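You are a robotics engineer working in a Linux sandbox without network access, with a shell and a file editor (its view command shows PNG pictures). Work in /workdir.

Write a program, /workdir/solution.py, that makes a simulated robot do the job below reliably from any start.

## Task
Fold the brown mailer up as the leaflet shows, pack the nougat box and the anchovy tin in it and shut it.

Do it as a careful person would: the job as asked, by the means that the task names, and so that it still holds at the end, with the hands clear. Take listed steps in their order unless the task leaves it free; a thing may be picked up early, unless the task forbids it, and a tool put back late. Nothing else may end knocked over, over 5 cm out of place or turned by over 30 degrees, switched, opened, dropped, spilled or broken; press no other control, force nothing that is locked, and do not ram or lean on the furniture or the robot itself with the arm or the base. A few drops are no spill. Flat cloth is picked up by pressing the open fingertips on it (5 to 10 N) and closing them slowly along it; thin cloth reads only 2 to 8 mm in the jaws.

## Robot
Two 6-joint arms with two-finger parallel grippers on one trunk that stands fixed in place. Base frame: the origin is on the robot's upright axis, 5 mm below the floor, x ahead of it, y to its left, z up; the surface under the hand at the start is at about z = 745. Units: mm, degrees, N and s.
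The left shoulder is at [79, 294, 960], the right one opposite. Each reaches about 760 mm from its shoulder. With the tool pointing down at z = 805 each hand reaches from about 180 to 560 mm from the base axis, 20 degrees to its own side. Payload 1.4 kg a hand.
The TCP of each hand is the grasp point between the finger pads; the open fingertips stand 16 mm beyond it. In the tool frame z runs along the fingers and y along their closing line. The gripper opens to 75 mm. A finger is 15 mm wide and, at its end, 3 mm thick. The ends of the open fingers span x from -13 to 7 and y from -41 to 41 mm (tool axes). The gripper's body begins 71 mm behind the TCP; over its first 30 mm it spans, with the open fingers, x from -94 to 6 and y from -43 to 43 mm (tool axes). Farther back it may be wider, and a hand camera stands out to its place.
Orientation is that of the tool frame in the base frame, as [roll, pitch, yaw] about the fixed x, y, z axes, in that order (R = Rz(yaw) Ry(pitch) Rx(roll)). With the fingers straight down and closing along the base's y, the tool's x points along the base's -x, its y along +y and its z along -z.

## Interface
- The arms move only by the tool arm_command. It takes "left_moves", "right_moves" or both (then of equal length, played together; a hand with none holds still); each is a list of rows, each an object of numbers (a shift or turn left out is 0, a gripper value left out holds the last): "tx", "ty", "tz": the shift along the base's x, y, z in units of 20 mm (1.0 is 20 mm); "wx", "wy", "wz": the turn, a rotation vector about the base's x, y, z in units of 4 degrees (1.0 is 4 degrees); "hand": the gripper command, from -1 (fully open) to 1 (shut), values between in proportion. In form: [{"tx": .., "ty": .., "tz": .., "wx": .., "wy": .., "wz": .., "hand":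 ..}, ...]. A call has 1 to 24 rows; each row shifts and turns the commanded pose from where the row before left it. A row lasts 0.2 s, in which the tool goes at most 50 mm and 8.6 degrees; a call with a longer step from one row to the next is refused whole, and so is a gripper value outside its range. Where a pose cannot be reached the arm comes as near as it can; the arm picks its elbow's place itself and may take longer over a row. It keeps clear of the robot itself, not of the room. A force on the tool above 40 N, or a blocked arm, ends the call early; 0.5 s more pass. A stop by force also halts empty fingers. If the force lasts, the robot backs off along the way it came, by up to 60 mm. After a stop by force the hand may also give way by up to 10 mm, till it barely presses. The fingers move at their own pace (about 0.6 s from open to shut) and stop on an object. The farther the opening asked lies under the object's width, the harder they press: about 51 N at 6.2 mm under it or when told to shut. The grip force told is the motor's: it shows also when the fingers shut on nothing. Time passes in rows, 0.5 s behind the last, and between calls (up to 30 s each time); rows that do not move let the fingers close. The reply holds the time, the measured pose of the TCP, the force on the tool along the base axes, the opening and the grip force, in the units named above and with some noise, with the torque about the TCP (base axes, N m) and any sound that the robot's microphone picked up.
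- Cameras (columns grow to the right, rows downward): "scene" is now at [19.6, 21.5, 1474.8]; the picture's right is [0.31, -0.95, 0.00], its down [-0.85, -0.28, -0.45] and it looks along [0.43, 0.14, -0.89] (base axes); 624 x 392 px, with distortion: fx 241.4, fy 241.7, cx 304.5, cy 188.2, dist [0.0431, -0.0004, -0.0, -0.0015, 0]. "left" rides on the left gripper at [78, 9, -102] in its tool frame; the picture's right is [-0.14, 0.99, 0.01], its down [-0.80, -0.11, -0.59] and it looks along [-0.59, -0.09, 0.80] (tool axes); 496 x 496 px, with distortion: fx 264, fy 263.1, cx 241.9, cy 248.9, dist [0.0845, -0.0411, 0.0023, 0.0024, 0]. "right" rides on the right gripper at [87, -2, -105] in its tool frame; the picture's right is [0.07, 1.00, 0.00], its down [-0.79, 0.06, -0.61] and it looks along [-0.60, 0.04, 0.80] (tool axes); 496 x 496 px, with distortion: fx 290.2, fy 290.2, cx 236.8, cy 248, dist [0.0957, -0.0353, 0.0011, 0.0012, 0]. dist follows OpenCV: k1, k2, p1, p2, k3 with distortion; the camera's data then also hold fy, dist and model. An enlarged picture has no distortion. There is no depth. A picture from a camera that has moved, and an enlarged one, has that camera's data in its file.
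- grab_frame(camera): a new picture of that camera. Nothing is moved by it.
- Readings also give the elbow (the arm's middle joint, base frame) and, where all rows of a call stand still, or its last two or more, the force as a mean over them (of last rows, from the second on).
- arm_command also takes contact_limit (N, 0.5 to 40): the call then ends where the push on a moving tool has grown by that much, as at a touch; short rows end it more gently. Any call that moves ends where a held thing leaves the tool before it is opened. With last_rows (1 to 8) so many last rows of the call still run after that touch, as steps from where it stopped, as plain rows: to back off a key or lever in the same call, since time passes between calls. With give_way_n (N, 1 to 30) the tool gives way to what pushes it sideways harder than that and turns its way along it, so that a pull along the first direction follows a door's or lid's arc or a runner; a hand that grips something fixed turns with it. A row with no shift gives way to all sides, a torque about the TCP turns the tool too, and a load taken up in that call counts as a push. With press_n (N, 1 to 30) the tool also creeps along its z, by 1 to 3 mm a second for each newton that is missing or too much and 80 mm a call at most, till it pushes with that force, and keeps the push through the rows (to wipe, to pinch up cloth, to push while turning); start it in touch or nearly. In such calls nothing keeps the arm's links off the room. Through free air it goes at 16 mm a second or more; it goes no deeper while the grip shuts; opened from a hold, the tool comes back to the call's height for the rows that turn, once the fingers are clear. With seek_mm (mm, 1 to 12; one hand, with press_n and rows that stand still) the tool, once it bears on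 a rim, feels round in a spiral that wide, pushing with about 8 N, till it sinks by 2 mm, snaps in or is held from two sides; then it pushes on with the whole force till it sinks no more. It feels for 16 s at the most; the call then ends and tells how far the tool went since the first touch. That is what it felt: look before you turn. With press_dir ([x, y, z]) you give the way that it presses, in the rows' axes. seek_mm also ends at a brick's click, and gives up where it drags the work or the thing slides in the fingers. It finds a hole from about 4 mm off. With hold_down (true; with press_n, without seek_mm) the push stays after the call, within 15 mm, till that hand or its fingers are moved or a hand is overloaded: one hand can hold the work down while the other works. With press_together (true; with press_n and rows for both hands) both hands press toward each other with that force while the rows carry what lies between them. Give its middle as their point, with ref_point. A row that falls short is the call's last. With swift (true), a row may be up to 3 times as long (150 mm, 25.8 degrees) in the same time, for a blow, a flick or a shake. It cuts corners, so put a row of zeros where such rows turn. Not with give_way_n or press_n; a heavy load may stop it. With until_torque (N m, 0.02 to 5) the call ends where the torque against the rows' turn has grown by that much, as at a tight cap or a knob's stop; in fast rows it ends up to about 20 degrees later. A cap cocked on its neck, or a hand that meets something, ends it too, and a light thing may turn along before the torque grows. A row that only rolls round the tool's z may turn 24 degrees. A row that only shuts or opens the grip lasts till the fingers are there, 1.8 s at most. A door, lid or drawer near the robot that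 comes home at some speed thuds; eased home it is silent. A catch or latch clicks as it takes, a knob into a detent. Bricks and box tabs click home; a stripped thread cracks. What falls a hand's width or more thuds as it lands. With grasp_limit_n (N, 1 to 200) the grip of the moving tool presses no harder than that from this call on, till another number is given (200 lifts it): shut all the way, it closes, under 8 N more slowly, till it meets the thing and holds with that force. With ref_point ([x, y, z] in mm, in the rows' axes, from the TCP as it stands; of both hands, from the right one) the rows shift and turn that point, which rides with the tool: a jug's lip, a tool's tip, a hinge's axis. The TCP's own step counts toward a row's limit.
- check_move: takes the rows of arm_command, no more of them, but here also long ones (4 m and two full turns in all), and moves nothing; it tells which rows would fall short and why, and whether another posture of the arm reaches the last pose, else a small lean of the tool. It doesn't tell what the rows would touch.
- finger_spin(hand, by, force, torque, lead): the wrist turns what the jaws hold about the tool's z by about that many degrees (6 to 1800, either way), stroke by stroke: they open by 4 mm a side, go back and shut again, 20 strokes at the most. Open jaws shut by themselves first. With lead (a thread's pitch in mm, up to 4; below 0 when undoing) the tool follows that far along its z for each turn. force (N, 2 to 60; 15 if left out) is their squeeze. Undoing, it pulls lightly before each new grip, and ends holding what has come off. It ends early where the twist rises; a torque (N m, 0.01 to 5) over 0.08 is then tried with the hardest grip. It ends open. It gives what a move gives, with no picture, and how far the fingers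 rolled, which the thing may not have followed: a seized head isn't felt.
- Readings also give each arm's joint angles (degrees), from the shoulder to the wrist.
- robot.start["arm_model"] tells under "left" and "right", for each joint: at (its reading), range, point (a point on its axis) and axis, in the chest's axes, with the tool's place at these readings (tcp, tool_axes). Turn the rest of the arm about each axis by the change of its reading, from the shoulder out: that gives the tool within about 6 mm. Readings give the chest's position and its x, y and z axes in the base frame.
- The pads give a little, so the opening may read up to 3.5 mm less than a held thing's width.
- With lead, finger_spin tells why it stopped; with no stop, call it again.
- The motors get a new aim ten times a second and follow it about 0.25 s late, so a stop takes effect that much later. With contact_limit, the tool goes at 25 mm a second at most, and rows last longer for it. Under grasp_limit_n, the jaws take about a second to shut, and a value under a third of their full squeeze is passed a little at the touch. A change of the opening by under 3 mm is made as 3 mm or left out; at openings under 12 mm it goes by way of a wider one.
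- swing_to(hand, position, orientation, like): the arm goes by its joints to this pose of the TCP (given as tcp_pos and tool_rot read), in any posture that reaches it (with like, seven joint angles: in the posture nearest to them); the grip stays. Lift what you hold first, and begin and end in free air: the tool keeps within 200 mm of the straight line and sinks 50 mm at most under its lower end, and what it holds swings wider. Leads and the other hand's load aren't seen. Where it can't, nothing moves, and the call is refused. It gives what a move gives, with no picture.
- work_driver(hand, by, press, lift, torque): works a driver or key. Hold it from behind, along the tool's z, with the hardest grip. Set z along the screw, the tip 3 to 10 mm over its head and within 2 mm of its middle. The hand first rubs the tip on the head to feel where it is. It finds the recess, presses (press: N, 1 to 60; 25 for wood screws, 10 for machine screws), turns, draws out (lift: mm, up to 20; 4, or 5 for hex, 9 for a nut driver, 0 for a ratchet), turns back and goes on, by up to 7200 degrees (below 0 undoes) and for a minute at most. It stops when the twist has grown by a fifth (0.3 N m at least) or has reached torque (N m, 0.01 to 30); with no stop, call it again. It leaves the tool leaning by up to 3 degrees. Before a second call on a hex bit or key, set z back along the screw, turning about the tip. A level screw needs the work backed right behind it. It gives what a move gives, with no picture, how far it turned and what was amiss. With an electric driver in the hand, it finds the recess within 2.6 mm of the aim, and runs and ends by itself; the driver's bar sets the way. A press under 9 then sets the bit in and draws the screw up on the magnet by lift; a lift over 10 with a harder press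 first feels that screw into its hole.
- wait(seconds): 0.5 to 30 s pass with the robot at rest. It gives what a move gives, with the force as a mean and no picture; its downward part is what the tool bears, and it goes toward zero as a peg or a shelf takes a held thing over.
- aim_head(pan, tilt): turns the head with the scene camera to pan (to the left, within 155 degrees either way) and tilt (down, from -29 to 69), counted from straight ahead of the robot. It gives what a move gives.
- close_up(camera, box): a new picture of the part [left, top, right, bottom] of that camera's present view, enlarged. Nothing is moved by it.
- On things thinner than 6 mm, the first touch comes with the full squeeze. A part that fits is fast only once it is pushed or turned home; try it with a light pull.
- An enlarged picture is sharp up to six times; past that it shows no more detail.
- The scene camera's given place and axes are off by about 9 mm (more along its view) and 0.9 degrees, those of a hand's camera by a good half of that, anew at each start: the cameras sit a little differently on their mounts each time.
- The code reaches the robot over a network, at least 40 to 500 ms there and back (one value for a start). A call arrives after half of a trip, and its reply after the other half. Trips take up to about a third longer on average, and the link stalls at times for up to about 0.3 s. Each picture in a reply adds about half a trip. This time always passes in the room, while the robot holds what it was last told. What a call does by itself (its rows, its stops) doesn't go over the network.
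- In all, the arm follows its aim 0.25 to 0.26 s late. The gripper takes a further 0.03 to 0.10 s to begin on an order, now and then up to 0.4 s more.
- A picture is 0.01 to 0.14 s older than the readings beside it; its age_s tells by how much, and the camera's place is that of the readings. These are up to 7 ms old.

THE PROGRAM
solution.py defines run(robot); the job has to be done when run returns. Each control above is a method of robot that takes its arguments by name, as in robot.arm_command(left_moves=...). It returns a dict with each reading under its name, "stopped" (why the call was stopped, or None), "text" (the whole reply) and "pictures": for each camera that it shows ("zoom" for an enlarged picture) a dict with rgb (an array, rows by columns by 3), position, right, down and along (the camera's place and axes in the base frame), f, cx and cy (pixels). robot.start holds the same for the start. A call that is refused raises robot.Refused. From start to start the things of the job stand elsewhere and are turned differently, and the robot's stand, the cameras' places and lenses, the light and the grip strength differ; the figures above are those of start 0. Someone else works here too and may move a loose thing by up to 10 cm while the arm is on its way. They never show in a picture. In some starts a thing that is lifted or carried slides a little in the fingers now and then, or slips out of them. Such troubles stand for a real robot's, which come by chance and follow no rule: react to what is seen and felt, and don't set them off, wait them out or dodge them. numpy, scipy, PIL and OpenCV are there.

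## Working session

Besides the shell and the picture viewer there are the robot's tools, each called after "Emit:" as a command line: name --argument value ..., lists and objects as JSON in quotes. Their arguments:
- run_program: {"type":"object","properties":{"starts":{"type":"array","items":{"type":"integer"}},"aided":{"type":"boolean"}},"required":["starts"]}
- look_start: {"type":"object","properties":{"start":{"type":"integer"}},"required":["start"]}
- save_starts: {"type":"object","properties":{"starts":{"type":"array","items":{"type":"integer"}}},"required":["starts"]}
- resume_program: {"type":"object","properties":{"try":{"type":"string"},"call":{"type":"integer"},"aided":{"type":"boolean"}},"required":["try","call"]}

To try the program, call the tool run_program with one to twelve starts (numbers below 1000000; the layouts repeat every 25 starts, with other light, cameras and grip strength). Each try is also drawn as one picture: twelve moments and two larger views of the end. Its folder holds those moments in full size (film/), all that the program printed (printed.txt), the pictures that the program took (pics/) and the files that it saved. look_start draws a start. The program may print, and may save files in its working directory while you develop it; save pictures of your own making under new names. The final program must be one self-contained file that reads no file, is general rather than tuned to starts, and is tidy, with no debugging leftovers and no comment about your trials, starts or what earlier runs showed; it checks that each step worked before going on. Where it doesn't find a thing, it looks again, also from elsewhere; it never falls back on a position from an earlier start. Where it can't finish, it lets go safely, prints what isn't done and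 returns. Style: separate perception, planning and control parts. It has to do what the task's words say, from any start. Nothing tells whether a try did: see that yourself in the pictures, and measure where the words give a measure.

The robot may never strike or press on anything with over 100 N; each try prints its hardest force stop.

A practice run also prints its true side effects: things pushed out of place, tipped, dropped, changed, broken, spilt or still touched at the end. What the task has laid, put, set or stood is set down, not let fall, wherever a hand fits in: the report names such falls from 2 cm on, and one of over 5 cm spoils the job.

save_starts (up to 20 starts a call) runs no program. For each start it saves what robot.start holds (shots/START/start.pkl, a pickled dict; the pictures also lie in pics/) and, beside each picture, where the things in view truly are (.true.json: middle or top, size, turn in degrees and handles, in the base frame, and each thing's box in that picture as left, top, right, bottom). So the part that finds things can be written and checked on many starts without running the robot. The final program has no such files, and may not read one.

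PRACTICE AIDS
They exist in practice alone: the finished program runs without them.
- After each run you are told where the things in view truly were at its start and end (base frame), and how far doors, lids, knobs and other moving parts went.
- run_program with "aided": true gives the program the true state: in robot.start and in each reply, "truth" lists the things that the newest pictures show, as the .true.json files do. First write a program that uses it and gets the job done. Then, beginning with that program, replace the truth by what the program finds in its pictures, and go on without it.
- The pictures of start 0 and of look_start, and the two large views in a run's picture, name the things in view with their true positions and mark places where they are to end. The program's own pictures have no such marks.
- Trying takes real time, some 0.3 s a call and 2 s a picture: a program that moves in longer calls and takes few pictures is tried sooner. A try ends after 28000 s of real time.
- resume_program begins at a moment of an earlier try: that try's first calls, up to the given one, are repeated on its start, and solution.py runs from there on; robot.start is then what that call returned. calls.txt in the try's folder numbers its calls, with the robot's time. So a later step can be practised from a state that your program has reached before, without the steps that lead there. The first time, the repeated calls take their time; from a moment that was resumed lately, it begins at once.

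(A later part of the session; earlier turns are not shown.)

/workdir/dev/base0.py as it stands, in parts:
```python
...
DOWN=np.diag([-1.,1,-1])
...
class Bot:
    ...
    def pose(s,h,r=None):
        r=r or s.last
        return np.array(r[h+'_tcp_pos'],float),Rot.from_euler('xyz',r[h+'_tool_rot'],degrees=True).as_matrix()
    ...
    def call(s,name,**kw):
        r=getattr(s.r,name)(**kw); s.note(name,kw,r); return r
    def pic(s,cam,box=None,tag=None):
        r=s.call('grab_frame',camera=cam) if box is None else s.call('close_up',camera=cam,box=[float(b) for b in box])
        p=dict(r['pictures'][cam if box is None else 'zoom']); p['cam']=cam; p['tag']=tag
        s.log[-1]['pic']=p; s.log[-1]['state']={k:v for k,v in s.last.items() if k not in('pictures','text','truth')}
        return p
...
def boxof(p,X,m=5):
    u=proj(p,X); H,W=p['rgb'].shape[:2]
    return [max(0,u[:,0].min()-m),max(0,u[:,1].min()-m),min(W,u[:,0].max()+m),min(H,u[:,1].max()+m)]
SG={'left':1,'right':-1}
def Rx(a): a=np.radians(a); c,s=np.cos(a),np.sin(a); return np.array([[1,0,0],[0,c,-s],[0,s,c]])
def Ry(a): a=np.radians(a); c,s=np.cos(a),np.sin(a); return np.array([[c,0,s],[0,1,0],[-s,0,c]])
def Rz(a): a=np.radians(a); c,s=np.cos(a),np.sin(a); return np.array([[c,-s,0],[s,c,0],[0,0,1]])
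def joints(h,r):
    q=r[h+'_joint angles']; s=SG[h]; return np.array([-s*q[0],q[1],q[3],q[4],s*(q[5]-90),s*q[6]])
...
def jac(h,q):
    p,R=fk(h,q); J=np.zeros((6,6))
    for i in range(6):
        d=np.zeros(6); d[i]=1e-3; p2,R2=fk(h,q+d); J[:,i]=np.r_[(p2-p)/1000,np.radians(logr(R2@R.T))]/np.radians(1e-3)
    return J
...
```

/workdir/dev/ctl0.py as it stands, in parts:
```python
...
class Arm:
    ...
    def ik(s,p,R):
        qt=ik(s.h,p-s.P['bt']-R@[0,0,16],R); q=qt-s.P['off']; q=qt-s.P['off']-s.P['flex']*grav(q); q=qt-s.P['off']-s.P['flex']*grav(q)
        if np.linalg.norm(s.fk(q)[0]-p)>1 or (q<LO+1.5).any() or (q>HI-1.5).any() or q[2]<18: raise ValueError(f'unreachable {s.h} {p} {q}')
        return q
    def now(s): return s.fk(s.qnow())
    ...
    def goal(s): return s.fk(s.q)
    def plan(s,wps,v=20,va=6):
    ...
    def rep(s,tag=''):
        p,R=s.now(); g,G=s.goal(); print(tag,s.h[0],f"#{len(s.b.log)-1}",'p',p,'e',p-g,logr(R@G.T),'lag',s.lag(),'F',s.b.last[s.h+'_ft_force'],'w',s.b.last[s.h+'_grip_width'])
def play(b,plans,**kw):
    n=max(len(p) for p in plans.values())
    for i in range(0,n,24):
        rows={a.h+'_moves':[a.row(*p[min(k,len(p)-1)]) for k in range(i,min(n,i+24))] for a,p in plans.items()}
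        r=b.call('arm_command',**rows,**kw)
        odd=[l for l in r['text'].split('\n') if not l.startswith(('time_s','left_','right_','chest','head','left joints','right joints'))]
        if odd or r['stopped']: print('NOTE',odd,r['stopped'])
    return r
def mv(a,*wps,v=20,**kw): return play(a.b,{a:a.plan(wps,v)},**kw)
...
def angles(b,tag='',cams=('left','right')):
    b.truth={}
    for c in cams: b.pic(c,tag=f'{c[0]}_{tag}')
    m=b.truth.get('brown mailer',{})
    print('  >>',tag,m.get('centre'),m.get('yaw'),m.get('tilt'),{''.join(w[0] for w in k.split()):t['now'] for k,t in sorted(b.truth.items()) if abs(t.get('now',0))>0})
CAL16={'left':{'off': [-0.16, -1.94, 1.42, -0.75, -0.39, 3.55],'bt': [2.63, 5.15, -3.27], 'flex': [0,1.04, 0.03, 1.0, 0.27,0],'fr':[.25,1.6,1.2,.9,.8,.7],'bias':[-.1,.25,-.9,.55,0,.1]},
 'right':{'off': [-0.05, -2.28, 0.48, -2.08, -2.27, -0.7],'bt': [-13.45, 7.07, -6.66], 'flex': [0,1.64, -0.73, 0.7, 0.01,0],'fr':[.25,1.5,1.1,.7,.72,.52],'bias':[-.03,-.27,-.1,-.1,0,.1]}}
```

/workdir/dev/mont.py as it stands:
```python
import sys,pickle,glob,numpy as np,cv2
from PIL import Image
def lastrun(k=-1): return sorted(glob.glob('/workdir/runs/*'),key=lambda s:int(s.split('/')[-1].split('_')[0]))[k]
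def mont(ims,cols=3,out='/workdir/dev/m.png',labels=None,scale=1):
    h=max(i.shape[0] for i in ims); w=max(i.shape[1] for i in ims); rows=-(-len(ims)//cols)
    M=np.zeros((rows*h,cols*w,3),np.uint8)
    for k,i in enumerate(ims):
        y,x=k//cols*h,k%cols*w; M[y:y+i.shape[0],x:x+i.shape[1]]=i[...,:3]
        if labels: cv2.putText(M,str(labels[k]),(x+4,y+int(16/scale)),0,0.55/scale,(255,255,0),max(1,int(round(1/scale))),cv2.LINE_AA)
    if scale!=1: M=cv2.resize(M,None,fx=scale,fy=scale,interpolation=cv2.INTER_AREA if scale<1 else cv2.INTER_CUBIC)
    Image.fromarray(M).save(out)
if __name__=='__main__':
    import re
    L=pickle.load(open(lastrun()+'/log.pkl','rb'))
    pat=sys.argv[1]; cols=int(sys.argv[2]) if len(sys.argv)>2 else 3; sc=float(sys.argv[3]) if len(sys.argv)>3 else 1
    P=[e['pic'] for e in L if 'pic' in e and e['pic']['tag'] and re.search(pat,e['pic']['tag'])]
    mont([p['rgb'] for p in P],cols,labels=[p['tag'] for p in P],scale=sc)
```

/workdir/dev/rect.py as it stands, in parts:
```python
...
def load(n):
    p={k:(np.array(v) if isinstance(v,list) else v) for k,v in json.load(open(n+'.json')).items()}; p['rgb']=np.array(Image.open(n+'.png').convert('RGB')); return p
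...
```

```bash
cd /workdir; cat runs/013*/out.txt | cut -c1-300| head; python3 - <<'E'
import pickle,glob,numpy as np
np.set_printoptions(precision=2,suppress=True,linewidth=200,sign=' ')
D=pickle.load(open(sorted(glob.glob('runs/013*/D.pkl'))[0],'rb'))
p=None
for d in D[:48]:
    c,m,F=d['left']
    if p is not None: print(d['tag'][:4],d['n'],'dq',' '.join('%6.2f'%v for v in m-p),'| lag',' '.join('%5.2f'%v for v in c-m))
    p=m
E
```

```text
rand e shoulder); short by 5.0 mm and 1.0 degrees)
left joints allow a turn about the tool's z of: [160.0, -90.0]
right joints allow a turn about the tool's z of: [110.0, -130.0]
chest position: [-0.0, 0.0, 960.1]
chest axes: [[1.0, 0.0, 0.0], [0.0, 1.0, 0.0], [0.0, 0.0, 1.0]]
head pan, tilt: [6.9, 59.3]
rand 3, 37.4]
right_elbow: [168.9, -262.1, 1205.9]
left joints allow a turn about the tool's z of: [120.0, -110.0]
right joints allow a turn about the tool's z of: [80.0, -160.0]
pre 4 dq   3.13   4.36   3.81   2.49   3.41   4.13 | lag  0.78  0.84  0.69  0.75  0.86  0.46
rest 1 dq  -0.01   0.01   0.05   0.06   0.30   0.51 | lag  0.79  0.83  0.64  0.68  0.55 -0.05
smal 1 dq   0.34   0.00   0.56  -0.06  -0.01  -0.05 | lag  0.57  0.95  0.21  0.86  0.68  0.12
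smal 1 dq   0.34   0.03   0.20   0.08   0.04  -0.05 | lag  0.35  1.04  0.12  0.90  0.76  0.30
smal 1 dq  -0.06  -0.10   0.08   0.02   0.40   0.07 | lag  0.53  1.26  0.16  1.00  0.48  0.35
smal 1 dq   0.32   0.36  -0.10   0.25  -0.01  -0.04 | lag  0.32  1.02  0.39  0.88  0.61  0.51
smal 1 dq  -0.03   0.33   0.01   0.24   0.11   0.31 | lag  0.47  0.81  0.50  0.76  0.62  0.32
smal 1 dq   0.06   0.00   0.03   0.12   0.14   0.14 | lag  0.53  0.93  0.59  0.76  0.60  0.31
smal 1 dq   0.12   0.37   0.12   0.29   0.19   0.15 | lag  0.54  0.67  0.58  0.59  0.53  0.28
smal 1 dq   0.21  -0.04   0.05   0.11   0.08  -0.01 | lag  0.45  0.83  0.65  0.61  0.57  0.41
smal 1 dq   0.25   0.07   0.16   0.08   0.02   0.04 | lag  0.32  0.88  0.61  0.65  0.68  0.49
smal 1 dq   0.09   0.00   0.28   0.02   0.32   0.11 | lag  0.36  1.00  0.45  0.75  0.48  0.50
smal 1 dq   0.10   0.35   0.04   0.26   0.00   0.17 | lag  0.38  0.77  0.53  0.61  0.60  0.46
smal 1 dq   0.23  -0.01  -0.02   0.12  -0.02  -0.04 | lag  0.27  0.90  0.67  0.61  0.73  0.61
pre 4 dq  -3.31  -2.25  -2.47  -2.36  -2.58  -2.36 | lag -0.43 -0.85 -0.86 -1.03 -0.69 -1.03
rest 1 dq  -0.15  -0.06   0.08  -0.19  -0.23  -0.35 | lag -0.28 -0.80 -0.94 -0.84 -0.46 -0.68
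smal 1 dq  -0.03   0.03  -0.15  -0.02  -0.17  -0.06 | lag -0.36 -0.94 -0.91 -0.94 -0.41 -0.74
smal 1 dq  -0.02  -0.32  -0.22  -0.43  -0.19  -0.26 | lag -0.46 -0.75 -0.82 -0.63 -0.33 -0.60
smal 1 dq  -0.37  -0.00   0.04  -0.24   0.04  -0.02 | lag -0.20 -0.87 -0.98 -0.51 -0.49 -0.70
smal 1 dq  -0.06  -0.10  -0.08  -0.06  -0.14  -0.23 | lag -0.26 -0.88 -1.02 -0.57 -0.48 -0.58
smal 1 dq  -0.02  -0.03  -0.02  -0.07  -0.07  -0.08 | lag -0.36 -0.98 -1.12 -0.62 -0.53 -0.62
smal 1 dq   0.04  -0.02  -0.06  -0.17  -0.24  -0.23 | lag -0.52 -1.07 -1.18 -0.57 -0.41 -0.51
smal 1 dq  -0.01  -0.26  -0.20  -0.17  -0.08  -0.08 | lag -0.63 -0.93 -1.10 -0.52 -0.44 -0.55
smal 1 dq  -0.17  -0.05   0.03  -0.12  -0.15  -0.33 | lag -0.58 -1.01 -1.25 -0.52 -0.41 -0.34
smal 1 dq  -0.24  -0.06  -0.30  -0.06  -0.03  -0.05 | lag -0.46 -1.07 -1.07 -0.58 -0.50 -0.40
smal 1 dq  -0.08   0.04  -0.15   0.09  -0.10  -0.02 | lag -0.49 -1.23 -1.05 -0.79 -0.53 -0.51
smal 1 dq  -0.22  -0.37   0.05  -0.31  -0.09  -0.07 | lag -0.40 -0.98 -1.22 -0.61 -0.56 -0.55
smal 1 dq  -0.09  -0.25   0.08  -0.35  -0.11  -0.01 | lag -0.43 -0.84 -1.41 -0.37 -0.56 -0.66
rand 16 dq  -6.73  -4.79   9.72 -10.69  18.10  30.69 | lag -0.30 -1.25  0.89 -0.90  1.13  0.69
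rest 1 dq  -0.08  -0.16   0.17  -0.36   0.48   0.58 | lag -0.22 -1.09  0.72 -0.55  0.65  0.11
rand 20 dq   0.41  -4.35  -3.01   3.41  -1.78   1.77 | lag  0.47 -1.18 -0.94  0.46 -0.49  0.47
rand 16 dq  -2.13  27.94 -42.05  35.65 -13.67  -0.22 | lag -0.14  2.39 -3.18  2.56 -0.99 -0.70
rand 20 dq   0.98   4.43  -4.14  -2.58   1.26  -2.56 | lag  0.30  2.79 -3.53  1.27  0.54 -0.43
rand 16 dq   5.05 -35.40  54.20 -26.58 -20.31 -10.71 | lag  0.10  0.57 -0.50 -0.50 -1.39 -0.78
rest 1 dq  -0.03  -0.07   0.09  -0.63  -0.32  -0.08 | lag  0.14  0.63 -0.59  0.14 -1.06 -0.70
rand 10 dq  -0.21   1.74   2.90   1.50   0.28  -2.15 | lag -0.90  2.95  0.18  2.44  1.01 -0.93
rand 16 dq   0.11  -3.74   0.61 -10.76  -0.51 -29.58 | lag -1.62  0.40  0.02  0.85  1.52 -0.60
rand 5 dq   0.40   3.42  -2.29  -4.58   1.30   0.34 | lag -0.81  1.43 -1.77  1.36  2.77  1.17
rand 16 dq  -3.74  35.84 -62.60  43.46  10.69   6.04 | lag -1.98  8.54 -12.51 10.88  3.61  1.69
rest 1 dq   0.02  -0.01   0.00   0.11  -0.00  -0.02 | lag -1.99  8.55 -12.51 10.77  3.61  1.71
rand 5 dq  -0.31   0.30   0.09   0.26   0.66  -0.00 | lag -2.82 12.76 -8.24 14.25  5.91 -0.53
rand 16 dq   7.11  -0.54  -0.22  -0.03  -5.34 -29.69 | lag -4.47  3.70 -1.30  7.01 11.60  0.40
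rand 10 dq  -0.56  -0.17   4.88  -5.46  -2.23   1.47 | lag -5.33  7.47 -2.54  7.53 11.05  1.33
rand 16 dq -13.18 -40.04  59.46 -35.15  19.39  70.08 | lag  3.66 11.26 -6.29  9.77 -5.33 -3.05
rest 1 dq  -0.05  -0.04   0.13  -0.60   0.47   1.63 | lag  3.71 11.31 -6.43 10.38 -5.80 -4.68
rand 10 dq  -1.00  -5.31   2.72   4.68   1.27  -2.70 | lag  3.48 12.28 -4.72  9.57 -4.61 -4.93
rand 16 dq   7.81   5.56   3.07 -34.73 -16.76   1.16 | lag  3.28 10.76 -9.78 16.30 -7.58 -8.05
```

```bash
cd /workdir; cat > dev/an7.py <<'E'
exec(open('/workdir/dev/base0.py').read())
import glob
np.set_printoptions(precision=2,suppress=True,linewidth=200,sign=' ')
for f in sorted(glob.glob('/workdir/runs/013*/')):
    D=pickle.load(open(f+'D.pkl','rb')); L=pickle.load(open(f+'log.pkl','rb'))[1:]
    k=0
    for d,e in zip(D,L):
        o=[l for l in e['text'].split('\n') if 'reach' in l]
        if o and k<3: k+=1; print(o[0][:10],o[0][55:260],d[o[0].split()[0]][0])
    for h in SG:
        S=[(d,e) for d,e in zip(D,L) if d['tag']=='small']
        for part in (S[:12],S[12:]):
            lag=np.array([d[h][0]-d[h][1] for d,e in part]); lj=np.array([d[h][0]-joints(h,e) for d,e in part]); tau=np.array([jac(h,d[h][1]).T@d[h][2] for d,e in part])
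            print(h[0],'lag',lag.mean(0),'sd',lag.std(0),'sdj',lj.std(0),'diff',(lag-lj).std(0)); print('   tau',tau.mean(0),'sd',tau.std(0),'corr',np.array([np.corrcoef(lj[:,i],tau[:,i])[0,1] for i in range(6)]))
E
python3 dev/an7.py
```

```text
right hand an: row 8 (row 8: joint 4 at its end (1 is at the shoulder); short by 5.0 mm and 1.0 degrees) [13.34 24.84 84.15 89.55  5.37 -4.69]
left hand  n: row 15 (row 15: joint 4 at its end (1 is at the shoulder); short by 6.0 mm and 2.0 degrees) [-16.56  46.91  51.46  97.5   -0.31   5.53]
left hand  n: row 2 (row 2: joint 4 at its end (1 is at the shoulder); short by 6.0 mm and 3.0 degrees) [-17.69  51.42  55.81 101.24   2.65   3.29]
l lag [ 0.42  0.92  0.45  0.75  0.61  0.39] sd [ 0.1   0.15  0.18  0.13  0.09  0.13] sdj [ 0.08  0.14  0.16  0.13  0.07  0.11] diff [ 0.04  0.03  0.05  0.05  0.03  0.04]
   tau [-0.21 -0.27 -0.27 -0.01 -0.18  0.01] sd [ 0.08  0.13  0.24  0.17  0.05  0.03] corr [ 0.45 -0.05 -0.11 -0.17 -0.26  0.17]
l lag [-0.43 -0.96 -1.09 -0.6  -0.47 -0.56] sd [ 0.12  0.12  0.15  0.14  0.07  0.11] sdj [ 0.11  0.13  0.14  0.14  0.07  0.1 ] diff [ 0.04  0.03  0.06  0.05  0.04  0.06]
   tau [ 0.19  0.54  0.44 -0.06  0.15  0.02] sd [ 0.18  0.17  0.3   0.16  0.11  0.03] corr [-0.03 -0.43 -0.55  0.25 -0.29  0.04]
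r lag [ 0.41  0.78  0.61  0.59  0.75  0.43] sd [ 0.08  0.12  0.19  0.08  0.07  0.07] sdj [ 0.08  0.1   0.17  0.09  0.08  0.07] diff [ 0.03  0.03  0.03  0.05  0.03  0.04]
   tau [-0.17 -0.33 -0.35 -0.01 -0.14 -0.02] sd [ 0.11  0.12  0.24  0.21  0.08  0.02] corr [-0.04  0.    0.11 -0.32  0.56  0.55]
r lag [-0.2  -1.13 -0.75 -0.53 -0.78 -0.86] sd [ 0.11  0.15  0.21  0.12  0.1   0.12] sdj [ 0.12  0.16  0.21  0.14  0.1   0.11] diff [ 0.04  0.06  0.05  0.05  0.05  0.05]
   tau [ 0.16  0.42  0.4   0.01  0.11  0.02] sd [ 0.11  0.11  0.27  0.19  0.08  0.02] corr [ 0.19 -0.4   0.55 -0.07 -0.69  0.4 ]
right hand an: row 9 (row 9: joint 4 at its end (1 is at the shoulder); short by 5.0 mm and 1.0 degrees) [13.34 24.84 84.15 89.55  5.37 -4.69]
left hand  n: row 15 (row 15: joint 4 at its end (1 is at the shoulder); short by 6.0 mm and 2.0 degrees) [-16.56  46.91  51.46  97.5   -0.31   5.53]
left hand  n: row 2 (row 2: joint 4 at its end (1 is at the shoulder); short by 6.0 mm and 3.0 degrees) [-17.69  51.42  55.81 101.24   2.65   3.29]
l lag [ 0.34  0.93  0.57  0.79  0.79  0.6 ] sd [ 0.07  0.13  0.09  0.11  0.07  0.15] sdj [ 0.09  0.12  0.1   0.11  0.09  0.14] diff [ 0.04  0.03  0.03  0.04  0.03  0.03]
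   tau [-0.15 -0.28 -0.11  0.15 -0.14 -0.01] sd [ 0.11  0.12  0.16  0.09  0.09  0.03] corr [ 0.26 -0.38  0.11 -0.29 -0.12  0.44]
l lag [-0.47 -1.22 -0.82 -0.65 -0.58 -0.58] sd [ 0.11  0.15  0.12  0.16  0.05  0.08] sdj [ 0.13  0.13  0.11  0.15  0.05  0.08] diff [ 0.03  0.04  0.04  0.05  0.04  0.04]
   tau [ 0.14  0.46  0.39 -0.02  0.12  0.03] sd [ 0.09  0.09  0.15  0.11  0.06  0.03] corr [ 0.13  0.32 -0.17 -0.13 -0.33 -0.16]
r lag [ 0.32  0.95  0.66  0.68  0.69  0.46] sd [ 0.11  0.09  0.1   0.06  0.11  0.12] sdj [ 0.09  0.09  0.09  0.07  0.09  0.11] diff [ 0.04  0.04  0.05  0.05  0.04  0.06]
   tau [-0.17 -0.31 -0.2   0.08 -0.15  0.  ] sd [ 0.08  0.1   0.16  0.12  0.05  0.02] corr [-0.12 -0.34 -0.14 -0.67 -0.03 -0.24]
r lag [-0.38 -1.12 -0.93 -0.61 -0.61 -0.42] sd [ 0.07  0.09  0.1   0.11  0.07  0.07] sdj [ 0.05  0.08  0.1   0.1   0.06  0.07] diff [ 0.03  0.06  0.04  0.05  0.05  0.03]
   tau [ 0.15  0.46  0.3  -0.11  0.1   0.02] sd [ 0.13  0.09  0.13  0.1   0.08  0.03] corr [-0.04 -0.47  0.23 -0.33 -0.15  0.35]
```

```bash
cd /workdir; cat > dev/exp/e8.py <<'E'
def go(b):
    for h in CAL16: CAL16[h]['fr']=[.36,1.2,.85,.65,.65,.53]; CAL16[h]['bias']=[0]*6
    b.call('aim_head',pan=0,tilt=62); sc=b.pic('scene')
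    for h in SG:
        p=np.array([300,SG[h]*250,900.]); b.cmd[h]=(p,DOWN); r=b.call('swing_to',hand=h,position=list(p),orientation=[180,0,180]); print(r['time_s'],ik(h,p,DOWN)-ik(h,*b.pose(h)))
    L,R=Arm(b,'left',CAL16['left']),Arm(b,'right',CAL16['right']); T=734.8; TR=731.3
    def shot(tag,z=False):
        angles(b,tag,['left'])
        if z: b.pic('scene',boxof(sc,np.array([[300,300,735],[460,120,735]])),'z_'+tag)
    RR=Rx(25)@Rz(90)@DOWN
    R0=Rx(-20)@Rz(90)@DOWN; W=60
    def at(pA,roll,yaw,lean=0):
        Rt=Rx(-lean)@Rz(-yaw)@Ry(roll)@R0
        return dict(p=np.array(pA)-Rt[:,1]*(W/2+2),R=Rt)
    play(b,{R:R.plan([dict(p=[385,-70,T+60],R=RR,w=74,j=1)],35),L:L.plan([dict(at([360,240,T+40],-3,-5),w=W,j=1)],35)}); L.rep(); R.rep()
    mv(R,dict(p=[385,-70,TR+3],v=10),dict(F=[0,0,-22],n=3)); R.rep()
    mv(L,dict(at([360,240,T],-3,-5),v=8),dict(F=[0,0,-6],n=2),{}); L.rep(); z=T+L.now()[0][2]-L.goal()[0][2]
    mv(L,dict(at([360,221,z],-3,-5),v=3),dict(F=[0,-6,-5],n=4),{}); L.rep(); shot('a',1); y=L.now()[0][1]-L.goal()[0][1]+221
    mv(L,dict(at([360,y,z+16],13,-5),F=[0,-6,-1],n=4)); L.rep(); shot('b',1)
    mv(L,dict(at([360,y,z+16],15,10),F=[0,-6,-1],n=3)); L.rep(); shot('c',1)
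    mv(L,dict(at([360,y-3,z+49],13,25,35),F=[0,-2,0],n=3)); L.rep(); shot('d',1)
    mv(L,dict(at([360,y-40,z+69],13,25,35),F=[0,0,0],n=5)); L.rep(); shot('e',1)
E
cat dev/base0.py dev/ctl0.py dev/exp/e8.py > solution.py
```

```text
(no output)
```

Emit:
run_program --starts '[16]' --aided true

```text
start 16: the program ran to its end; ended at 24 s after 22 calls; force stops 0; side effects: parcel is still touched; picture: runs/014_start16/film.png
truly, at the start (base frame, mm): brown mailer middle [385.0, -4.0, 736.0], turned -90.0 degrees; nougat box middle [308.0, -323.0, 743.0], turned 109.0 degrees; brown mailer inside top [389.0, -4.0, 738.0], turned -90.0 degrees; anchovy tin middle [465.0, 285.0, 745.0], turned 5.0 degrees; brown mailer right wall top middle [386.0, -162.0, 736.0], turned to -0.0 degrees (shut 90.0, open 0.0); brown mailer right inner wall middle [386.0, -195.0, 736.0], turned to 0.0 degrees (shut 90.0, open 0.0); brown mailer right outer wall middle [385.0, -128.0, 736.0], turned to -0.0 degrees (shut 90.0, open 0.0); brown mailer right front ear middle [302.0, -118.0, 736.0], turned to -0.0 degrees (shut 90.0, open 0.0); brown mailer right back ear middle [468.0, -117.0, 736.0], turned to -0.0 degrees (shut 90.0, open 0.0); brown mailer front wall middle [300.0, -5.0, 736.0], turned to 0.0 degrees (shut 90.0, open 0.0); brown mailer back wall middle [469.0, -4.0, 736.0], turned to -0.0 degrees (shut 90.0, open 0.0); brown mailer right lid wing middle [553.0, -108.0, 736.0], turned to 0.0 degrees (shut 90.0, open 0.0); steel barrel middle [381.0, 660.0, 782.0], turned -66.0 degrees; brown mailer lid middle [552.0, -3.0, 736.0], turned to -0.0 degrees (shut 90.0, open 0.0); mailer leaflet middle [501.0, -462.0, 867.0], turned -118.0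 degrees; brown mailer left front ear middle [301.0, 109.0, 736.0], turned to -0.0 degrees (shut 90.0, open 0.0)
truly, at the end (base frame, mm): brown mailer middle [385.0, -4.0, 736.0], turned -90.0 degrees; nougat box middle [308.0, -323.0, 743.0], turned 109.0 degrees; brown mailer inside top [389.0, -4.0, 738.0], turned -90.0 degrees; anchovy tin middle [468.0, 274.0, 745.0], turned 9.0 degrees; brown mailer right outer wall middle [385.0, -128.0, 736.0], turned to 0.0 degrees (shut 90.0, open 0.0); brown mailer right wall top middle [386.0, -162.0, 736.0], turned to -0.0 degrees (shut 90.0, open 0.0); brown mailer left wall top middle [384.0, 154.0, 736.0], turned to 0.0 degrees (shut 90.0, open 0.0); brown mailer left inner wall middle [384.0, 187.0, 736.0], turned to 0.0 degrees (shut 90.0, open 0.0); brown mailer right front ear middle [302.0, -118.0, 736.0], turned to 0.0 degrees (shut 90.0, open 0.0); brown mailer right back ear middle [469.0, -117.0, 736.0], turned to 0.0 degrees (shut 90.0, open 0.0); brown mailer left outer wall middle [384.0, 120.0, 736.0], turned to -0.0 degrees (shut 90.0, open 0.0); brown mailer front wall middle [301.0, -5.0, 736.0], turned to 0.0 degrees (shut 90.0, open 0.0); brown mailer right inner wall middle [386.0, -195.0, 736.0], turned to -0.0 degrees (shut 90.0, open 0.0); brown mailer back wall middle [469.0, -4.0, 736.0], turned to 0.0 degrees (shut 90.0, open 0.0); brown mailer left back ear middle [467.0, 110.0, 736.0], turned to -0.0 degrees (shut 90.0, open 0.0); brown mailer left front ear middle [301.0, 109.0, 736.0], turned to -0.0 degrees (shut 90.0, open 0.0)
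truly, parts that move: brown mailer right wall top turns from 90 (shut) to 0 (open) degrees: -0 at the start, -0 to -0 on the way, -0 at the end; brown mailer right inner wall turns from 90 (shut) to 0 (open) degrees: 0 at the start, 0 to 0 on the way, -0 at the end; brown mailer right outer wall turns from 90 (shut) to 0 (open) degrees: -0 at the start, -0 to -0 on the way, 0 at the end; brown mailer right front ear turns from 90 (shut) to 0 (open) degrees: -0 at the start, -0 to -0 on the way, 0 at the end; brown mailer right back ear turns from 90 (shut) to 0 (open) degrees: -0 at the start, -0 to -0 on the way, 0 at the end; brown mailer front wall turns from 90 (shut) to 0 (open) degrees: 0 at the start, 0 to 0 on the way, 0 at the end; brown mailer back wall turns from 90 (shut) to 0 (open) degrees: -0 at the start, -0 to -0 on the way, 0 at the end; brown mailer right lid wing turns from 90 (shut) to 0 (open) degrees: 0 at the start, 0 to 0 on the way, 0 at the end
```

```bash
cd /workdir; cat $(ls -d runs/*|tail -1)/out.txt; python3 dev/mont.py 'z_' 3 0.7
```

```text
2.5 [-0.5 -0.4  0.9 -2.2  0.1  3.6]
3.6 [-0.1 -1.2  1.  -2.6 -0.5  1.3]
 l #5 p [388.4 242.9 773.7] e [-3.4  0.1 -2.7] [ 0.2  0.7 -0.3] lag [ 0.4  0.8  0.7 -0.9 -0.9  0.9] F [-0.2, -1.2, 1.9] w 59.1
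 r #5 p [384.6 -70.3 791.5] e [-0.4 -0.3 -3.3] [-0.1  0.3  0.1] lag [ 0.4  0.7 -0.8 -0.6  0.6  0.4] F [-3.9, -2.7, 0.9] w 75.0
 r #6 p [379.  -75.6 733.6] e [-6.  -5.6 -0.7] [-1.4  1.   0.1] lag [ 0.3  7.3  3.8  0.5 -3.6  0.6] F [-0.9, -2.3, 27.9] w 74.8
 l #7 p [391.  239.1 744.7] e [-0.8 -3.7  8.2] [-1.9 -0.2 -0. ] lag [ 0.1  3.5  1.3 -1.6  4.8  0.7] F [-3.1, 0.9, 13.3] w 58.8
 l #8 p [384.1 213.9 744.5] e [-7.7 -9.9 -0.1] [-1.2  0.3 -1.5] lag [-0.7  0.1  0.4  0.8 -1.   0.8] F [0.9, 0.2, -0.9] w 59.1
  >> a [385.0, -4.0, 736.0] -90.0 0 {}
 l #11 p [395.6 196.3 757.1] e [  4.5 -17.6   5.3] [-4.  -1.6 -0.7] lag [-0.6  1.2 -0.7  2.3 -1.3  0.8] F [-2.8, 0.2, 1.8] w 59.1
  >> b [385.0, -4.0, 736.0] -90.0 0 {}
 l #14 p [397.4 182.8 756.7] e [  6.9 -23.    5.9] [-4.9 -0.9  1.6] lag [-0.5  1.2 -0.8  1.8  1.1 -1.6] F [-3.7, -0.5, 0.7] w 59.1
  >> c [385.0, -4.0, 736.0] -90.0 0 {}
 l #17 p [392.  190.  791.5] e [ 3.8 -3.2 -2.1] [1.  0.3 1. ] lag [ 0.4  1.5 -1.   2.2 -2.  -2.7] F [-4.4, -1.5, 2.4] w 59.1
  >> d [385.0, -4.0, 736.0] -90.0 0 {}
 l #20 p [384.7 157.7 809.4] e [-3.5  1.5 -4.3] [ 0.1  0.8 -0.4] lag [-0.5 -2.   0.9 -1.1 -1.   1.1] F [4.5, 1.3, -1.7] w 59.1
  >> e [385.0, -4.0, 736.0] -90.0 0 {}
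```

View /workdir/dev/m.png

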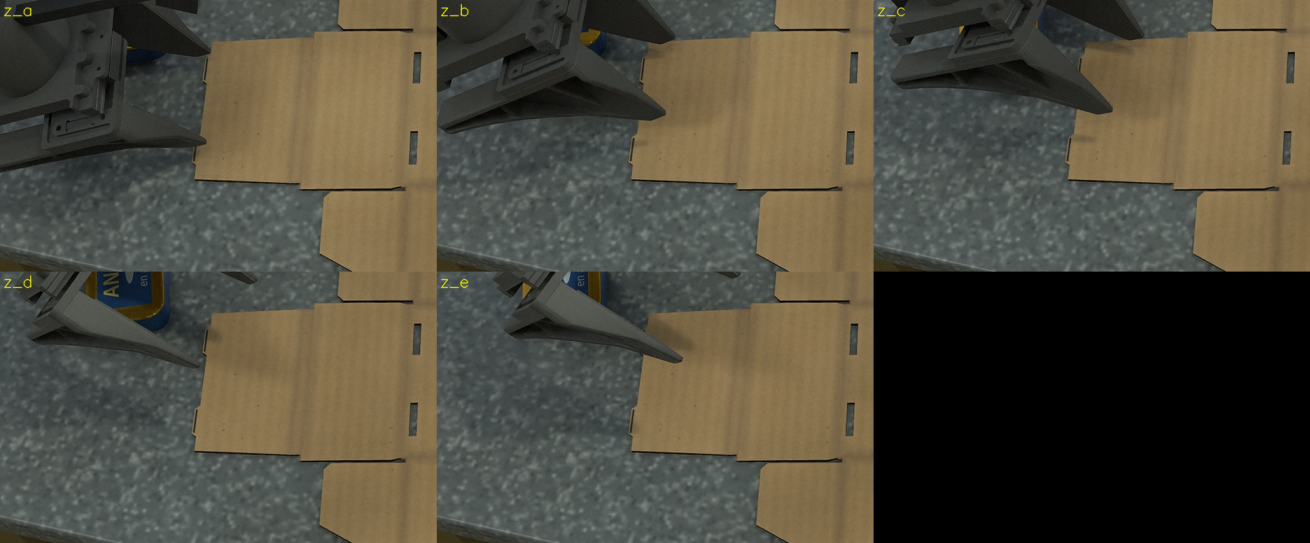

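```bash
cd /workdir; cat > dev/exp/e8.py <<'E'
def go(b):
    for h in CAL16: CAL16[h]['fr']=[.36,1.2,.85,.65,.65,.53]; CAL16[h]['bias']=[0,-.2,-.2,0,0,0]
    b.call('aim_head',pan=0,tilt=62); sc=b.pic('scene')
    for h in SG:
        p=np.array([300,SG[h]*250,900.]); b.cmd[h]=(p,DOWN); r=b.call('swing_to',hand=h,position=list(p),orientation=[180,0,180])
    L,R=Arm(b,'left',CAL16['left']),Arm(b,'right',CAL16['right']); T=734.8; TR=731.3
    def shot(tag,z=False):
        angles(b,tag,['right'])
        if z: b.pic('scene',boxof(sc,np.array([[300,-300,735],[460,-120,735]])),'z_'+tag)
    RL=Rx(-25)@Rz(-90)@DOWN
    R0=Rx(15)@Rz(-90)@DOWN; W=60
    def at(pA,roll,yaw,lean=0):
        Rt=Rx(lean)@Rz(yaw)@Ry(roll)@R0
        return dict(p=np.array(pA)+Rt[:,1]*(W/2+2),R=Rt)
    play(b,{L:L.plan([dict(p=[385,70,T+60],R=RL,w=74,j=1)],35),R:R.plan([dict(at([360,-242,T+40],-3,-5),w=W,j=1)],35)}); L.rep(); R.rep()
    mv(L,dict(p=[385,70,T+3],v=10),dict(F=[0,0,-22],n=3)); L.rep()
    mv(R,dict(at([360,-242,TR+3],-3,-5),v=8),dict(F=[0,0,-6],n=2),{}); R.rep(); z=TR+3+R.now()[0][2]-R.goal()[0][2]
    mv(R,dict(at([360,-230,z],-3,-5),v=3),dict(F=[0,6,-6],n=4),{}); R.rep(); shot('a',1); y=R.now()[0][1]-R.goal()[0][1]-230
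    mv(R,dict(at([360,y,z+16],13,-5),F=[0,6,-1],n=4)); R.rep(); shot('b',1)
    mv(R,dict(at([360,y,z+16],15,10),F=[0,6,-1],n=3)); R.rep(); shot('c',1)
    mv(R,dict(at([360,y+3,z+39],13,20,25),F=[0,2,0],n=3)); R.rep(); shot('d',1)
    mv(R,dict(at([360,y+40,z+69],13,5,25),F=[0,0,0],n=5)); R.rep(); shot('e',1)
E
cat dev/base0.py dev/ctl0.py dev/exp/e8.py > solution.py
```

```text
(no output)
```

Emit:
run_program --starts '[16]' --aided true

```text
start 16: the program ran to its end; ended at 22 s after 22 calls; force stops 0; side effects: parcel is still touched; picture: runs/015_start16/film.png
truly, at the start (base frame, mm): brown mailer middle [385.0, -4.0, 736.0], turned -90.0 degrees; nougat box middle [308.0, -323.0, 743.0], turned 109.0 degrees; brown mailer inside top [389.0, -4.0, 738.0], turned -90.0 degrees; anchovy tin middle [465.0, 285.0, 745.0], turned 5.0 degrees; brown mailer right wall top middle [386.0, -162.0, 736.0], turned to -0.0 degrees (shut 90.0, open 0.0); brown mailer right inner wall middle [386.0, -195.0, 736.0], turned to 0.0 degrees (shut 90.0, open 0.0); brown mailer right outer wall middle [385.0, -128.0, 736.0], turned to -0.0 degrees (shut 90.0, open 0.0); brown mailer right front ear middle [302.0, -118.0, 736.0], turned to -0.0 degrees (shut 90.0, open 0.0); brown mailer right back ear middle [468.0, -117.0, 736.0], turned to -0.0 degrees (shut 90.0, open 0.0); brown mailer front wall middle [300.0, -5.0, 736.0], turned to 0.0 degrees (shut 90.0, open 0.0); brown mailer back wall middle [469.0, -4.0, 736.0], turned to -0.0 degrees (shut 90.0, open 0.0); brown mailer right lid wing middle [553.0, -108.0, 736.0], turned to 0.0 degrees (shut 90.0, open 0.0); steel barrel middle [381.0, 660.0, 782.0], turned -66.0 degrees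; brown mailer lid middle [552.0, -3.0, 736.0], turned to -0.0 degrees (shut 90.0, open 0.0); mailer leaflet middle [501.0, -462.0, 867.0], turned -118.0 degrees; brown mailer left front ear middle [301.0, 109.0, 736.0], turned to -0.0 degrees (shut 90.0, open 0.0)
truly, at the end (base frame, mm): brown mailer middle [385.0, -4.0, 736.0], turned -90.0 degrees; nougat box middle [308.0, -323.0, 743.0], turned 109.0 degrees; brown mailer inside top [389.0, -4.0, 738.0], turned -90.0 degrees; anchovy tin middle [465.0, 285.0, 745.0], turned 5.0 degrees; brown mailer left outer wall middle [384.0, 120.0, 736.0], turned to 0.0 degrees (shut 90.0, open 0.0); brown mailer right inner wall middle [386.0, -195.0, 736.0], turned to 0.0 degrees (shut 90.0, open 0.0); brown mailer right wall top middle [386.0, -162.0, 736.0], turned to 0.0 degrees (shut 90.0, open 0.0); brown mailer left wall top middle [384.0, 154.0, 736.0], turned to -0.0 degrees (shut 90.0, open 0.0); brown mailer left front ear middle [301.0, 109.0, 736.0], turned to 0.0 degrees (shut 90.0, open 0.0); brown mailer right outer wall middle [385.0, -128.0, 736.0], turned to -0.0 degrees (shut 90.0, open 0.0); brown mailer left back ear middle [467.0, 110.0, 736.0], turned to 0.0 degrees (shut 90.0, open 0.0); brown mailer left inner wall middle [384.0, 187.0, 736.0], turned to -0.0 degrees (shut 90.0, open 0.0); brown mailer front wall middle [301.0, -5.0, 736.0], turned to -0.0 degrees (shut 90.0, open 0.0); brown mailer right back ear middle [468.0, -118.0, 736.0], turned to -0.0 degrees (shut 90.0, open 0.0); brown mailer back wall middle [469.0, -4.0, 736.0], turned to 0.0 degrees (shut 90.0, open 0.0); brown mailer right front ear middle [302.0, -118.0, 736.0], turned to -0.0 degrees (shut 90.0, open 0.0)
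truly, parts that move: brown mailer right wall top turns from 90 (shut) to 0 (open) degrees: -0 at the start, -0 to -0 on the way, 0 at the end; brown mailer right inner wall turns from 90 (shut) to 0 (open) degrees: 0 at the start, 0 to 0 on the way, 0 at the end; brown mailer right outer wall turns from 90 (shut) to 0 (open) degrees: -0 at the start, -0 to -0 on the way, -0 at the end; brown mailer right front ear turns from 90 (shut) to 0 (open) degrees: -0 at the start, -0 to -0 on the way, -0 at the end; brown mailer right back ear turns from 90 (shut) to 0 (open) degrees: -0 at the start, -0 to -0 on the way, -0 at the end; brown mailer front wall turns from 90 (shut) to 0 (open) degrees: 0 at the start, 0 to 0 on the way, -0 at the end; brown mailer back wall turns from 90 (shut) to 0 (open) degrees: -0 at the start, -0 to -0 on the way, 0 at the end; brown mailer right lid wing turns from 90 (shut) to 0 (open) degrees: 0 at the start, 0 to 0 on the way, 0 at the end
```

```bash
cd /workdir; cat $(ls -d runs/*|tail -1)/out.txt; python3 dev/mont.py 'z_' 3 0.7
```

```text
 l #5 p [385.2  70.9 795.5] e [0.2 0.9 0.7] [0.3 0.  0.3] lag [-0.3  1.  -0.9 -1.  -1.  -0.7] F [-3.3, 1.9, 0.7] w 75.0
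 r #5 p [ 392.  -246.4  775.5] e [ 0.2 -1.6 -1. ] [-0.1 -0.1  0.1] lag [-0.1  0.8  0.7 -0.5  0.7 -0.9] F [0.2, -0.2, 2.1] w 59.1
 l #6 p [377.2  74.8 735.8] e [-7.8  4.8 -2. ] [ 1.2  1.2 -0.5] lag [-0.2  7.2  3.7  2.8  2.6  0. ] F [-2.6, 0.2, 25.2] w 74.8
 r #7 p [ 386.9 -246.8  733.2] e [-4.9 -2.  -2.7] [-0.3  1.1 -0.4] lag [-0.1  2.1  1.  -1.3 -2.2 -0.4] F [0.5, 0.7, 7.0] w 59.1
 r #8 p [ 386.2 -243.1  733.2] e [ -5.6 -10.3  -0. ] [-1.   1.5 -0.7] lag [ 3.1  2.7  1.6 -2.   3.4 -1.1] F [-1.4, -14.4, 15.7] w 58.8
  >> a [385.0, -4.0, 736.0] -90.0 0 {}
 r #11 p [ 397.  -227.7  744. ] e [ 5.9 15.4  3.7] [ 2.9 -1.7  0.6] lag [-0.1  1.4 -0.9  2.6  1.1  0.4] F [-3.1, 0.9, 2.8] w 59.1
  >> b [385.0, -4.0, 736.0] -90.0 0 {}
 r #14 p [ 396.2 -210.2  746.2] e [ 5.7 24.8  6.9] [ 4.8 -0.8 -1.4] lag [ 0.3  1.4 -1.   1.4 -0.9  1.6] F [-3.3, -0.8, 1.2] w 59.1
  >> c [385.0, -4.0, 736.0] -90.0 0 {}
NOTE ['the right forearm leant on something, up to 15 N', 'stops so far: 1', 'stopped in row 4 (right hand): the arm was blocked; the commanded pose is now the measured one'] stopped in row 4 (right hand): the arm was blocked; the commanded pose is now the measured one
 r #17 p [ 394.3 -214.3  752.9] e [  5.   10.3 -15.6] [-16.1   2.9  -7.7] lag [-5.2  6.7 -7.5  9.1 12.5 20.4] F [0.0, -0.1, -0.2] w 59.1
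  >> d [385.0, -4.0, 736.0] -90.0 0 {}
NOTE ['stops so far: 1'] None
 r #20 p [ 395.2 -191.9  771.7] e [  4.2   2.9 -23.5] [-19.1   5.9  -5.2] lag [-5.8  1.3  0.   2.1 15.2 19.1] F [4.8, -0.9, -2.1] w 59.1
  >> e [385.0, -4.0, 736.0] -90.0 0 {}
```

View /workdir/dev/m.png

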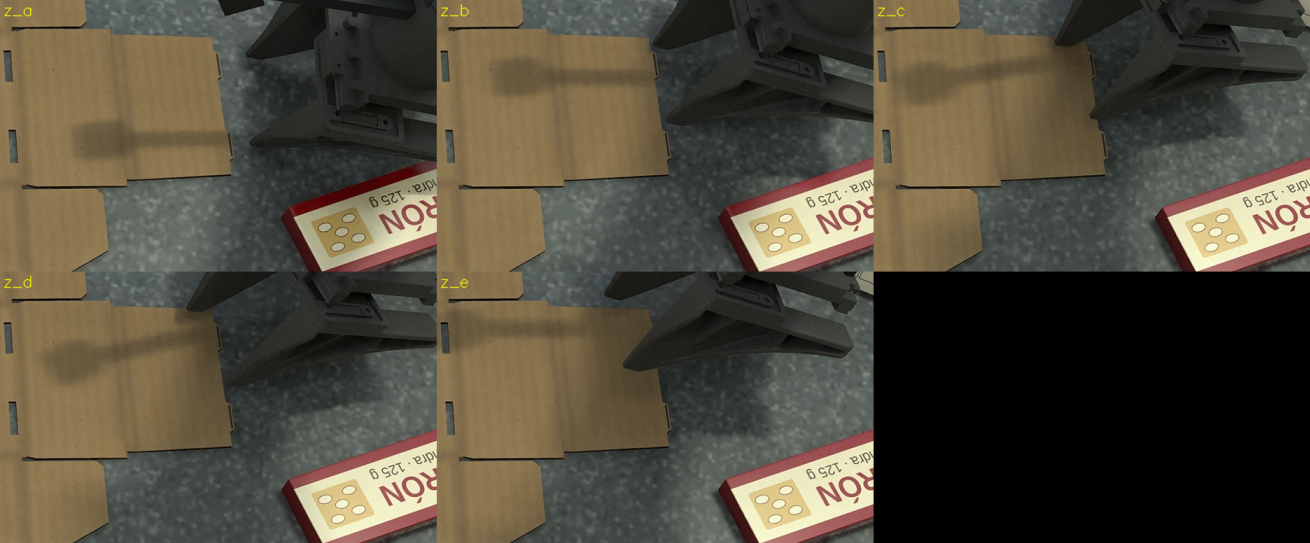

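```bash
cd /workdir; python3 - <<'E'
s=open('dev/exp/e8.py').read()
i=s.index("    def at(")
s=s[:i]+'''    def at(pA,roll,yaw,lean=0):
        Rt=Rx(lean)@Rz(-yaw)@Ry(-roll)@R0
        return dict(p=np.array(pA)-Rt[:,1]*(W/2+2),R=Rt)
    X=414
    play(b,{L:L.plan([dict(p=[385,70,T+60],R=RL,w=74,j=1)],35),R:R.plan([dict(at([X,-231,T+40],-3,-5),w=W,j=1)],35)}); R.rep()
    mv(L,dict(p=[385,70,T+3],v=10),dict(F=[0,0,-22],n=3))
    mv(R,dict(at([X,-231,TR+3],-3,-5),v=8),dict(F=[0,0,-5],n=2),{}); R.rep(); z=TR+3+R.now()[0][2]-R.goal()[0][2]; y=-224
    mv(R,dict(at([X,y,z],-3,-5),F=[0,6,-4],n=3),dict(F=[0,6,-1],n=5),{}); R.rep(); shot('a',1)
    mv(R,dict(at([X,y,z+16],13,-5),F=[0,6,-1],n=6)); R.rep(); shot('b',1)
    mv(R,dict(at([X,y,z+16],15,10),F=[0,6,-1],n=3)); R.rep(); shot('c',1)
    mv(R,dict(at([X,y+3,z+39],13,15,20),F=[0,2,0],n=3)); R.rep(); shot('d',1)
    mv(R,dict(at([X,y+40,z+69],13,0,25),F=[0,0,0],n=5)); R.rep(); shot('e',1)
'''
open('dev/exp/e8.py','w').write(s)
E
cat dev/base0.py dev/ctl0.py dev/exp/e8.py > solution.py
```

```text
(no output)
```

Emit:
run_program --starts '[16]' --aided true

```text
start 16: the program ran to its end; ended at 22 s after 22 calls; force stops 0; side effects: parcel is still touched; picture: runs/016_start16/film.png
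truly, at the start (base frame, mm): brown mailer middle [385.0, -4.0, 736.0], turned -90.0 degrees; nougat box middle [308.0, -323.0, 743.0], turned 109.0 degrees; brown mailer inside top [389.0, -4.0, 738.0], turned -90.0 degrees; anchovy tin middle [465.0, 285.0, 745.0], turned 5.0 degrees; brown mailer right wall top middle [386.0, -162.0, 736.0], turned to -0.0 degrees (shut 90.0, open 0.0); brown mailer right inner wall middle [386.0, -195.0, 736.0], turned to 0.0 degrees (shut 90.0, open 0.0); brown mailer right outer wall middle [385.0, -128.0, 736.0], turned to -0.0 degrees (shut 90.0, open 0.0); brown mailer right front ear middle [302.0, -118.0, 736.0], turned to -0.0 degrees (shut 90.0, open 0.0); brown mailer right back ear middle [468.0, -117.0, 736.0], turned to -0.0 degrees (shut 90.0, open 0.0); brown mailer front wall middle [300.0, -5.0, 736.0], turned to 0.0 degrees (shut 90.0, open 0.0); brown mailer back wall middle [469.0, -4.0, 736.0], turned to -0.0 degrees (shut 90.0, open 0.0); brown mailer right lid wing middle [553.0, -108.0, 736.0], turned to 0.0 degrees (shut 90.0, open 0.0); steel barrel middle [381.0, 660.0, 782.0], turned -66.0 degrees; brown mailer lid middle [552.0, -3.0, 736.0], turned to -0.0 degrees (shut 90.0, open 0.0); mailer leaflet middle [501.0, -462.0, 867.0], turned -118.0 degrees; brown mailer left front ear middle [301.0, 109.0, 736.0], turned to -0.0 degrees (shut 90.0, open 0.0)
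truly, at the end (base frame, mm): brown mailer middle [385.0, -4.0, 736.0], turned -90.0 degrees; nougat box middle [308.0, -323.0, 743.0], turned 109.0 degrees; brown mailer inside top [389.0, -4.0, 738.0], turned -90.0 degrees; anchovy tin middle [465.0, 285.0, 745.0], turned 5.0 degrees; brown mailer left outer wall middle [384.0, 120.0, 736.0], turned to 0.0 degrees (shut 90.0, open 0.0); brown mailer right inner wall middle [386.0, -195.0, 736.0], turned to -0.0 degrees (shut 90.0, open 0.0); brown mailer left wall top middle [384.0, 154.0, 736.0], turned to -0.0 degrees (shut 90.0, open 0.0); brown mailer right wall top middle [385.0, -162.0, 736.0], turned to -0.0 degrees (shut 90.0, open 0.0); brown mailer left front ear middle [301.0, 109.0, 736.0], turned to 0.0 degrees (shut 90.0, open 0.0); brown mailer left back ear middle [467.0, 110.0, 736.0], turned to 0.0 degrees (shut 90.0, open 0.0); brown mailer right outer wall middle [385.0, -128.0, 736.0], turned to 0.0 degrees (shut 90.0, open 0.0); brown mailer left inner wall middle [384.0, 187.0, 736.0], turned to -0.0 degrees (shut 90.0, open 0.0); brown mailer front wall middle [300.0, -5.0, 736.0], turned to 0.0 degrees (shut 90.0, open 0.0); brown mailer back wall middle [469.0, -4.0, 736.0], turned to 0.0 degrees (shut 90.0, open 0.0); brown mailer right front ear middle [302.0, -118.0, 736.0], turned to -0.0 degrees (shut 90.0, open 0.0); brown mailer right back ear middle [468.0, -117.0, 736.0], turned to -0.0 degrees (shut 90.0, open 0.0)
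truly, parts that move: brown mailer right wall top turns from 90 (shut) to 0 (open) degrees: -0 at the start, -0 to -0 on the way, -0 at the end; brown mailer right inner wall turns from 90 (shut) to 0 (open) degrees: 0 at the start, 0 to 0 on the way, -0 at the end; brown mailer right outer wall turns from 90 (shut) to 0 (open) degrees: -0 at the start, -0 to -0 on the way, 0 at the end; brown mailer right front ear turns from 90 (shut) to 0 (open) degrees: -0 at the start, -0 to -0 on the way, -0 at the end; brown mailer right back ear turns from 90 (shut) to 0 (open) degrees: -0 at the start, -0 to -0 on the way, -0 at the end; brown mailer front wall turns from 90 (shut) to 0 (open) degrees: 0 at the start, 0 to 0 on the way, 0 at the end; brown mailer back wall turns from 90 (shut) to 0 (open) degrees: -0 at the start, -0 to -0 on the way, 0 at the end; brown mailer right lid wing turns from 90 (shut) to 0 (open) degrees: 0 at the start, 0 to 0 on the way, 0 at the end
```

```bash
cd /workdir; cat $(ls -d runs/*|tail -1)/out.txt; python3 dev/mont.py 'z_' 3 0.7
```

```text
 r #5 p [ 384.  -235.3  774.7] e [ 1.8 -1.5 -1.7] [-0.1 -0.3  0.3] lag [-0.2  0.6 -0.7 -0.4  0.7 -1.1] F [-3.8, 0.3, 1.4] w 59.9
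 r #7 p [ 381.2 -235.5  733.4] e [-1.  -1.7 -2.5] [-0.1  0.2 -0.4] lag [-0.1  1.8  0.9 -1.6 -1.8 -0.4] F [0.3, -0.8, 7.1] w 59.9
 r #8 p [ 381.  -225.9  735.5] e [-1.2  0.9  2.1] [ 1.1  0.8 -1.3] lag [ 2.2  1.2  0.9 -1.1  4.5  0.1] F [-0.8, -7.7, 6.4] w 59.9
  >> a [385.0, -4.0, 736.0] -90.0 0 {}
 r #11 p [ 369.6 -205.9  746.2] e [-13.4  20.8   5.7] [4.5 2.2 1.9] lag [-0.3 -1.1  0.6 -2.1  1.2  0.6] F [2.7, 0.8, -2.5] w 59.9
  >> b [385.0, -4.0, 736.0] -90.0 0 {}
 r #14 p [ 368.4 -194.4  744.1] e [-15.2  24.2   4.7] [5.1 1.6 5. ] lag [ 0.5 -1.4  0.8 -2.1 -1.3 -2.6] F [2.7, -1.0, -2.7] w 59.9
  >> c [385.0, -4.0, 736.0] -90.0 0 {}
 r #17 p [ 384.1 -208.3  766.8] e [0.2 2.6 0. ] [-0.3 -0.2  0.8] lag [-0.4  1.  -0.6  0.7  2.3 -0.7] F [-3.1, 1.9, 2.7] w 59.9
  >> d [385.0, -4.0, 736.0] -90.0 0 {}
 r #20 p [ 386.9 -182.7  794.3] e [ 4.1 -1.7  0.1] [-0.6 -0.4 -0.7] lag [ 0.3  1.2 -1.   1.4  1.3  1.3] F [-2.0, -0.4, 1.6] w 59.9
  >> e [385.0, -4.0, 736.0] -90.0 0 {}
```

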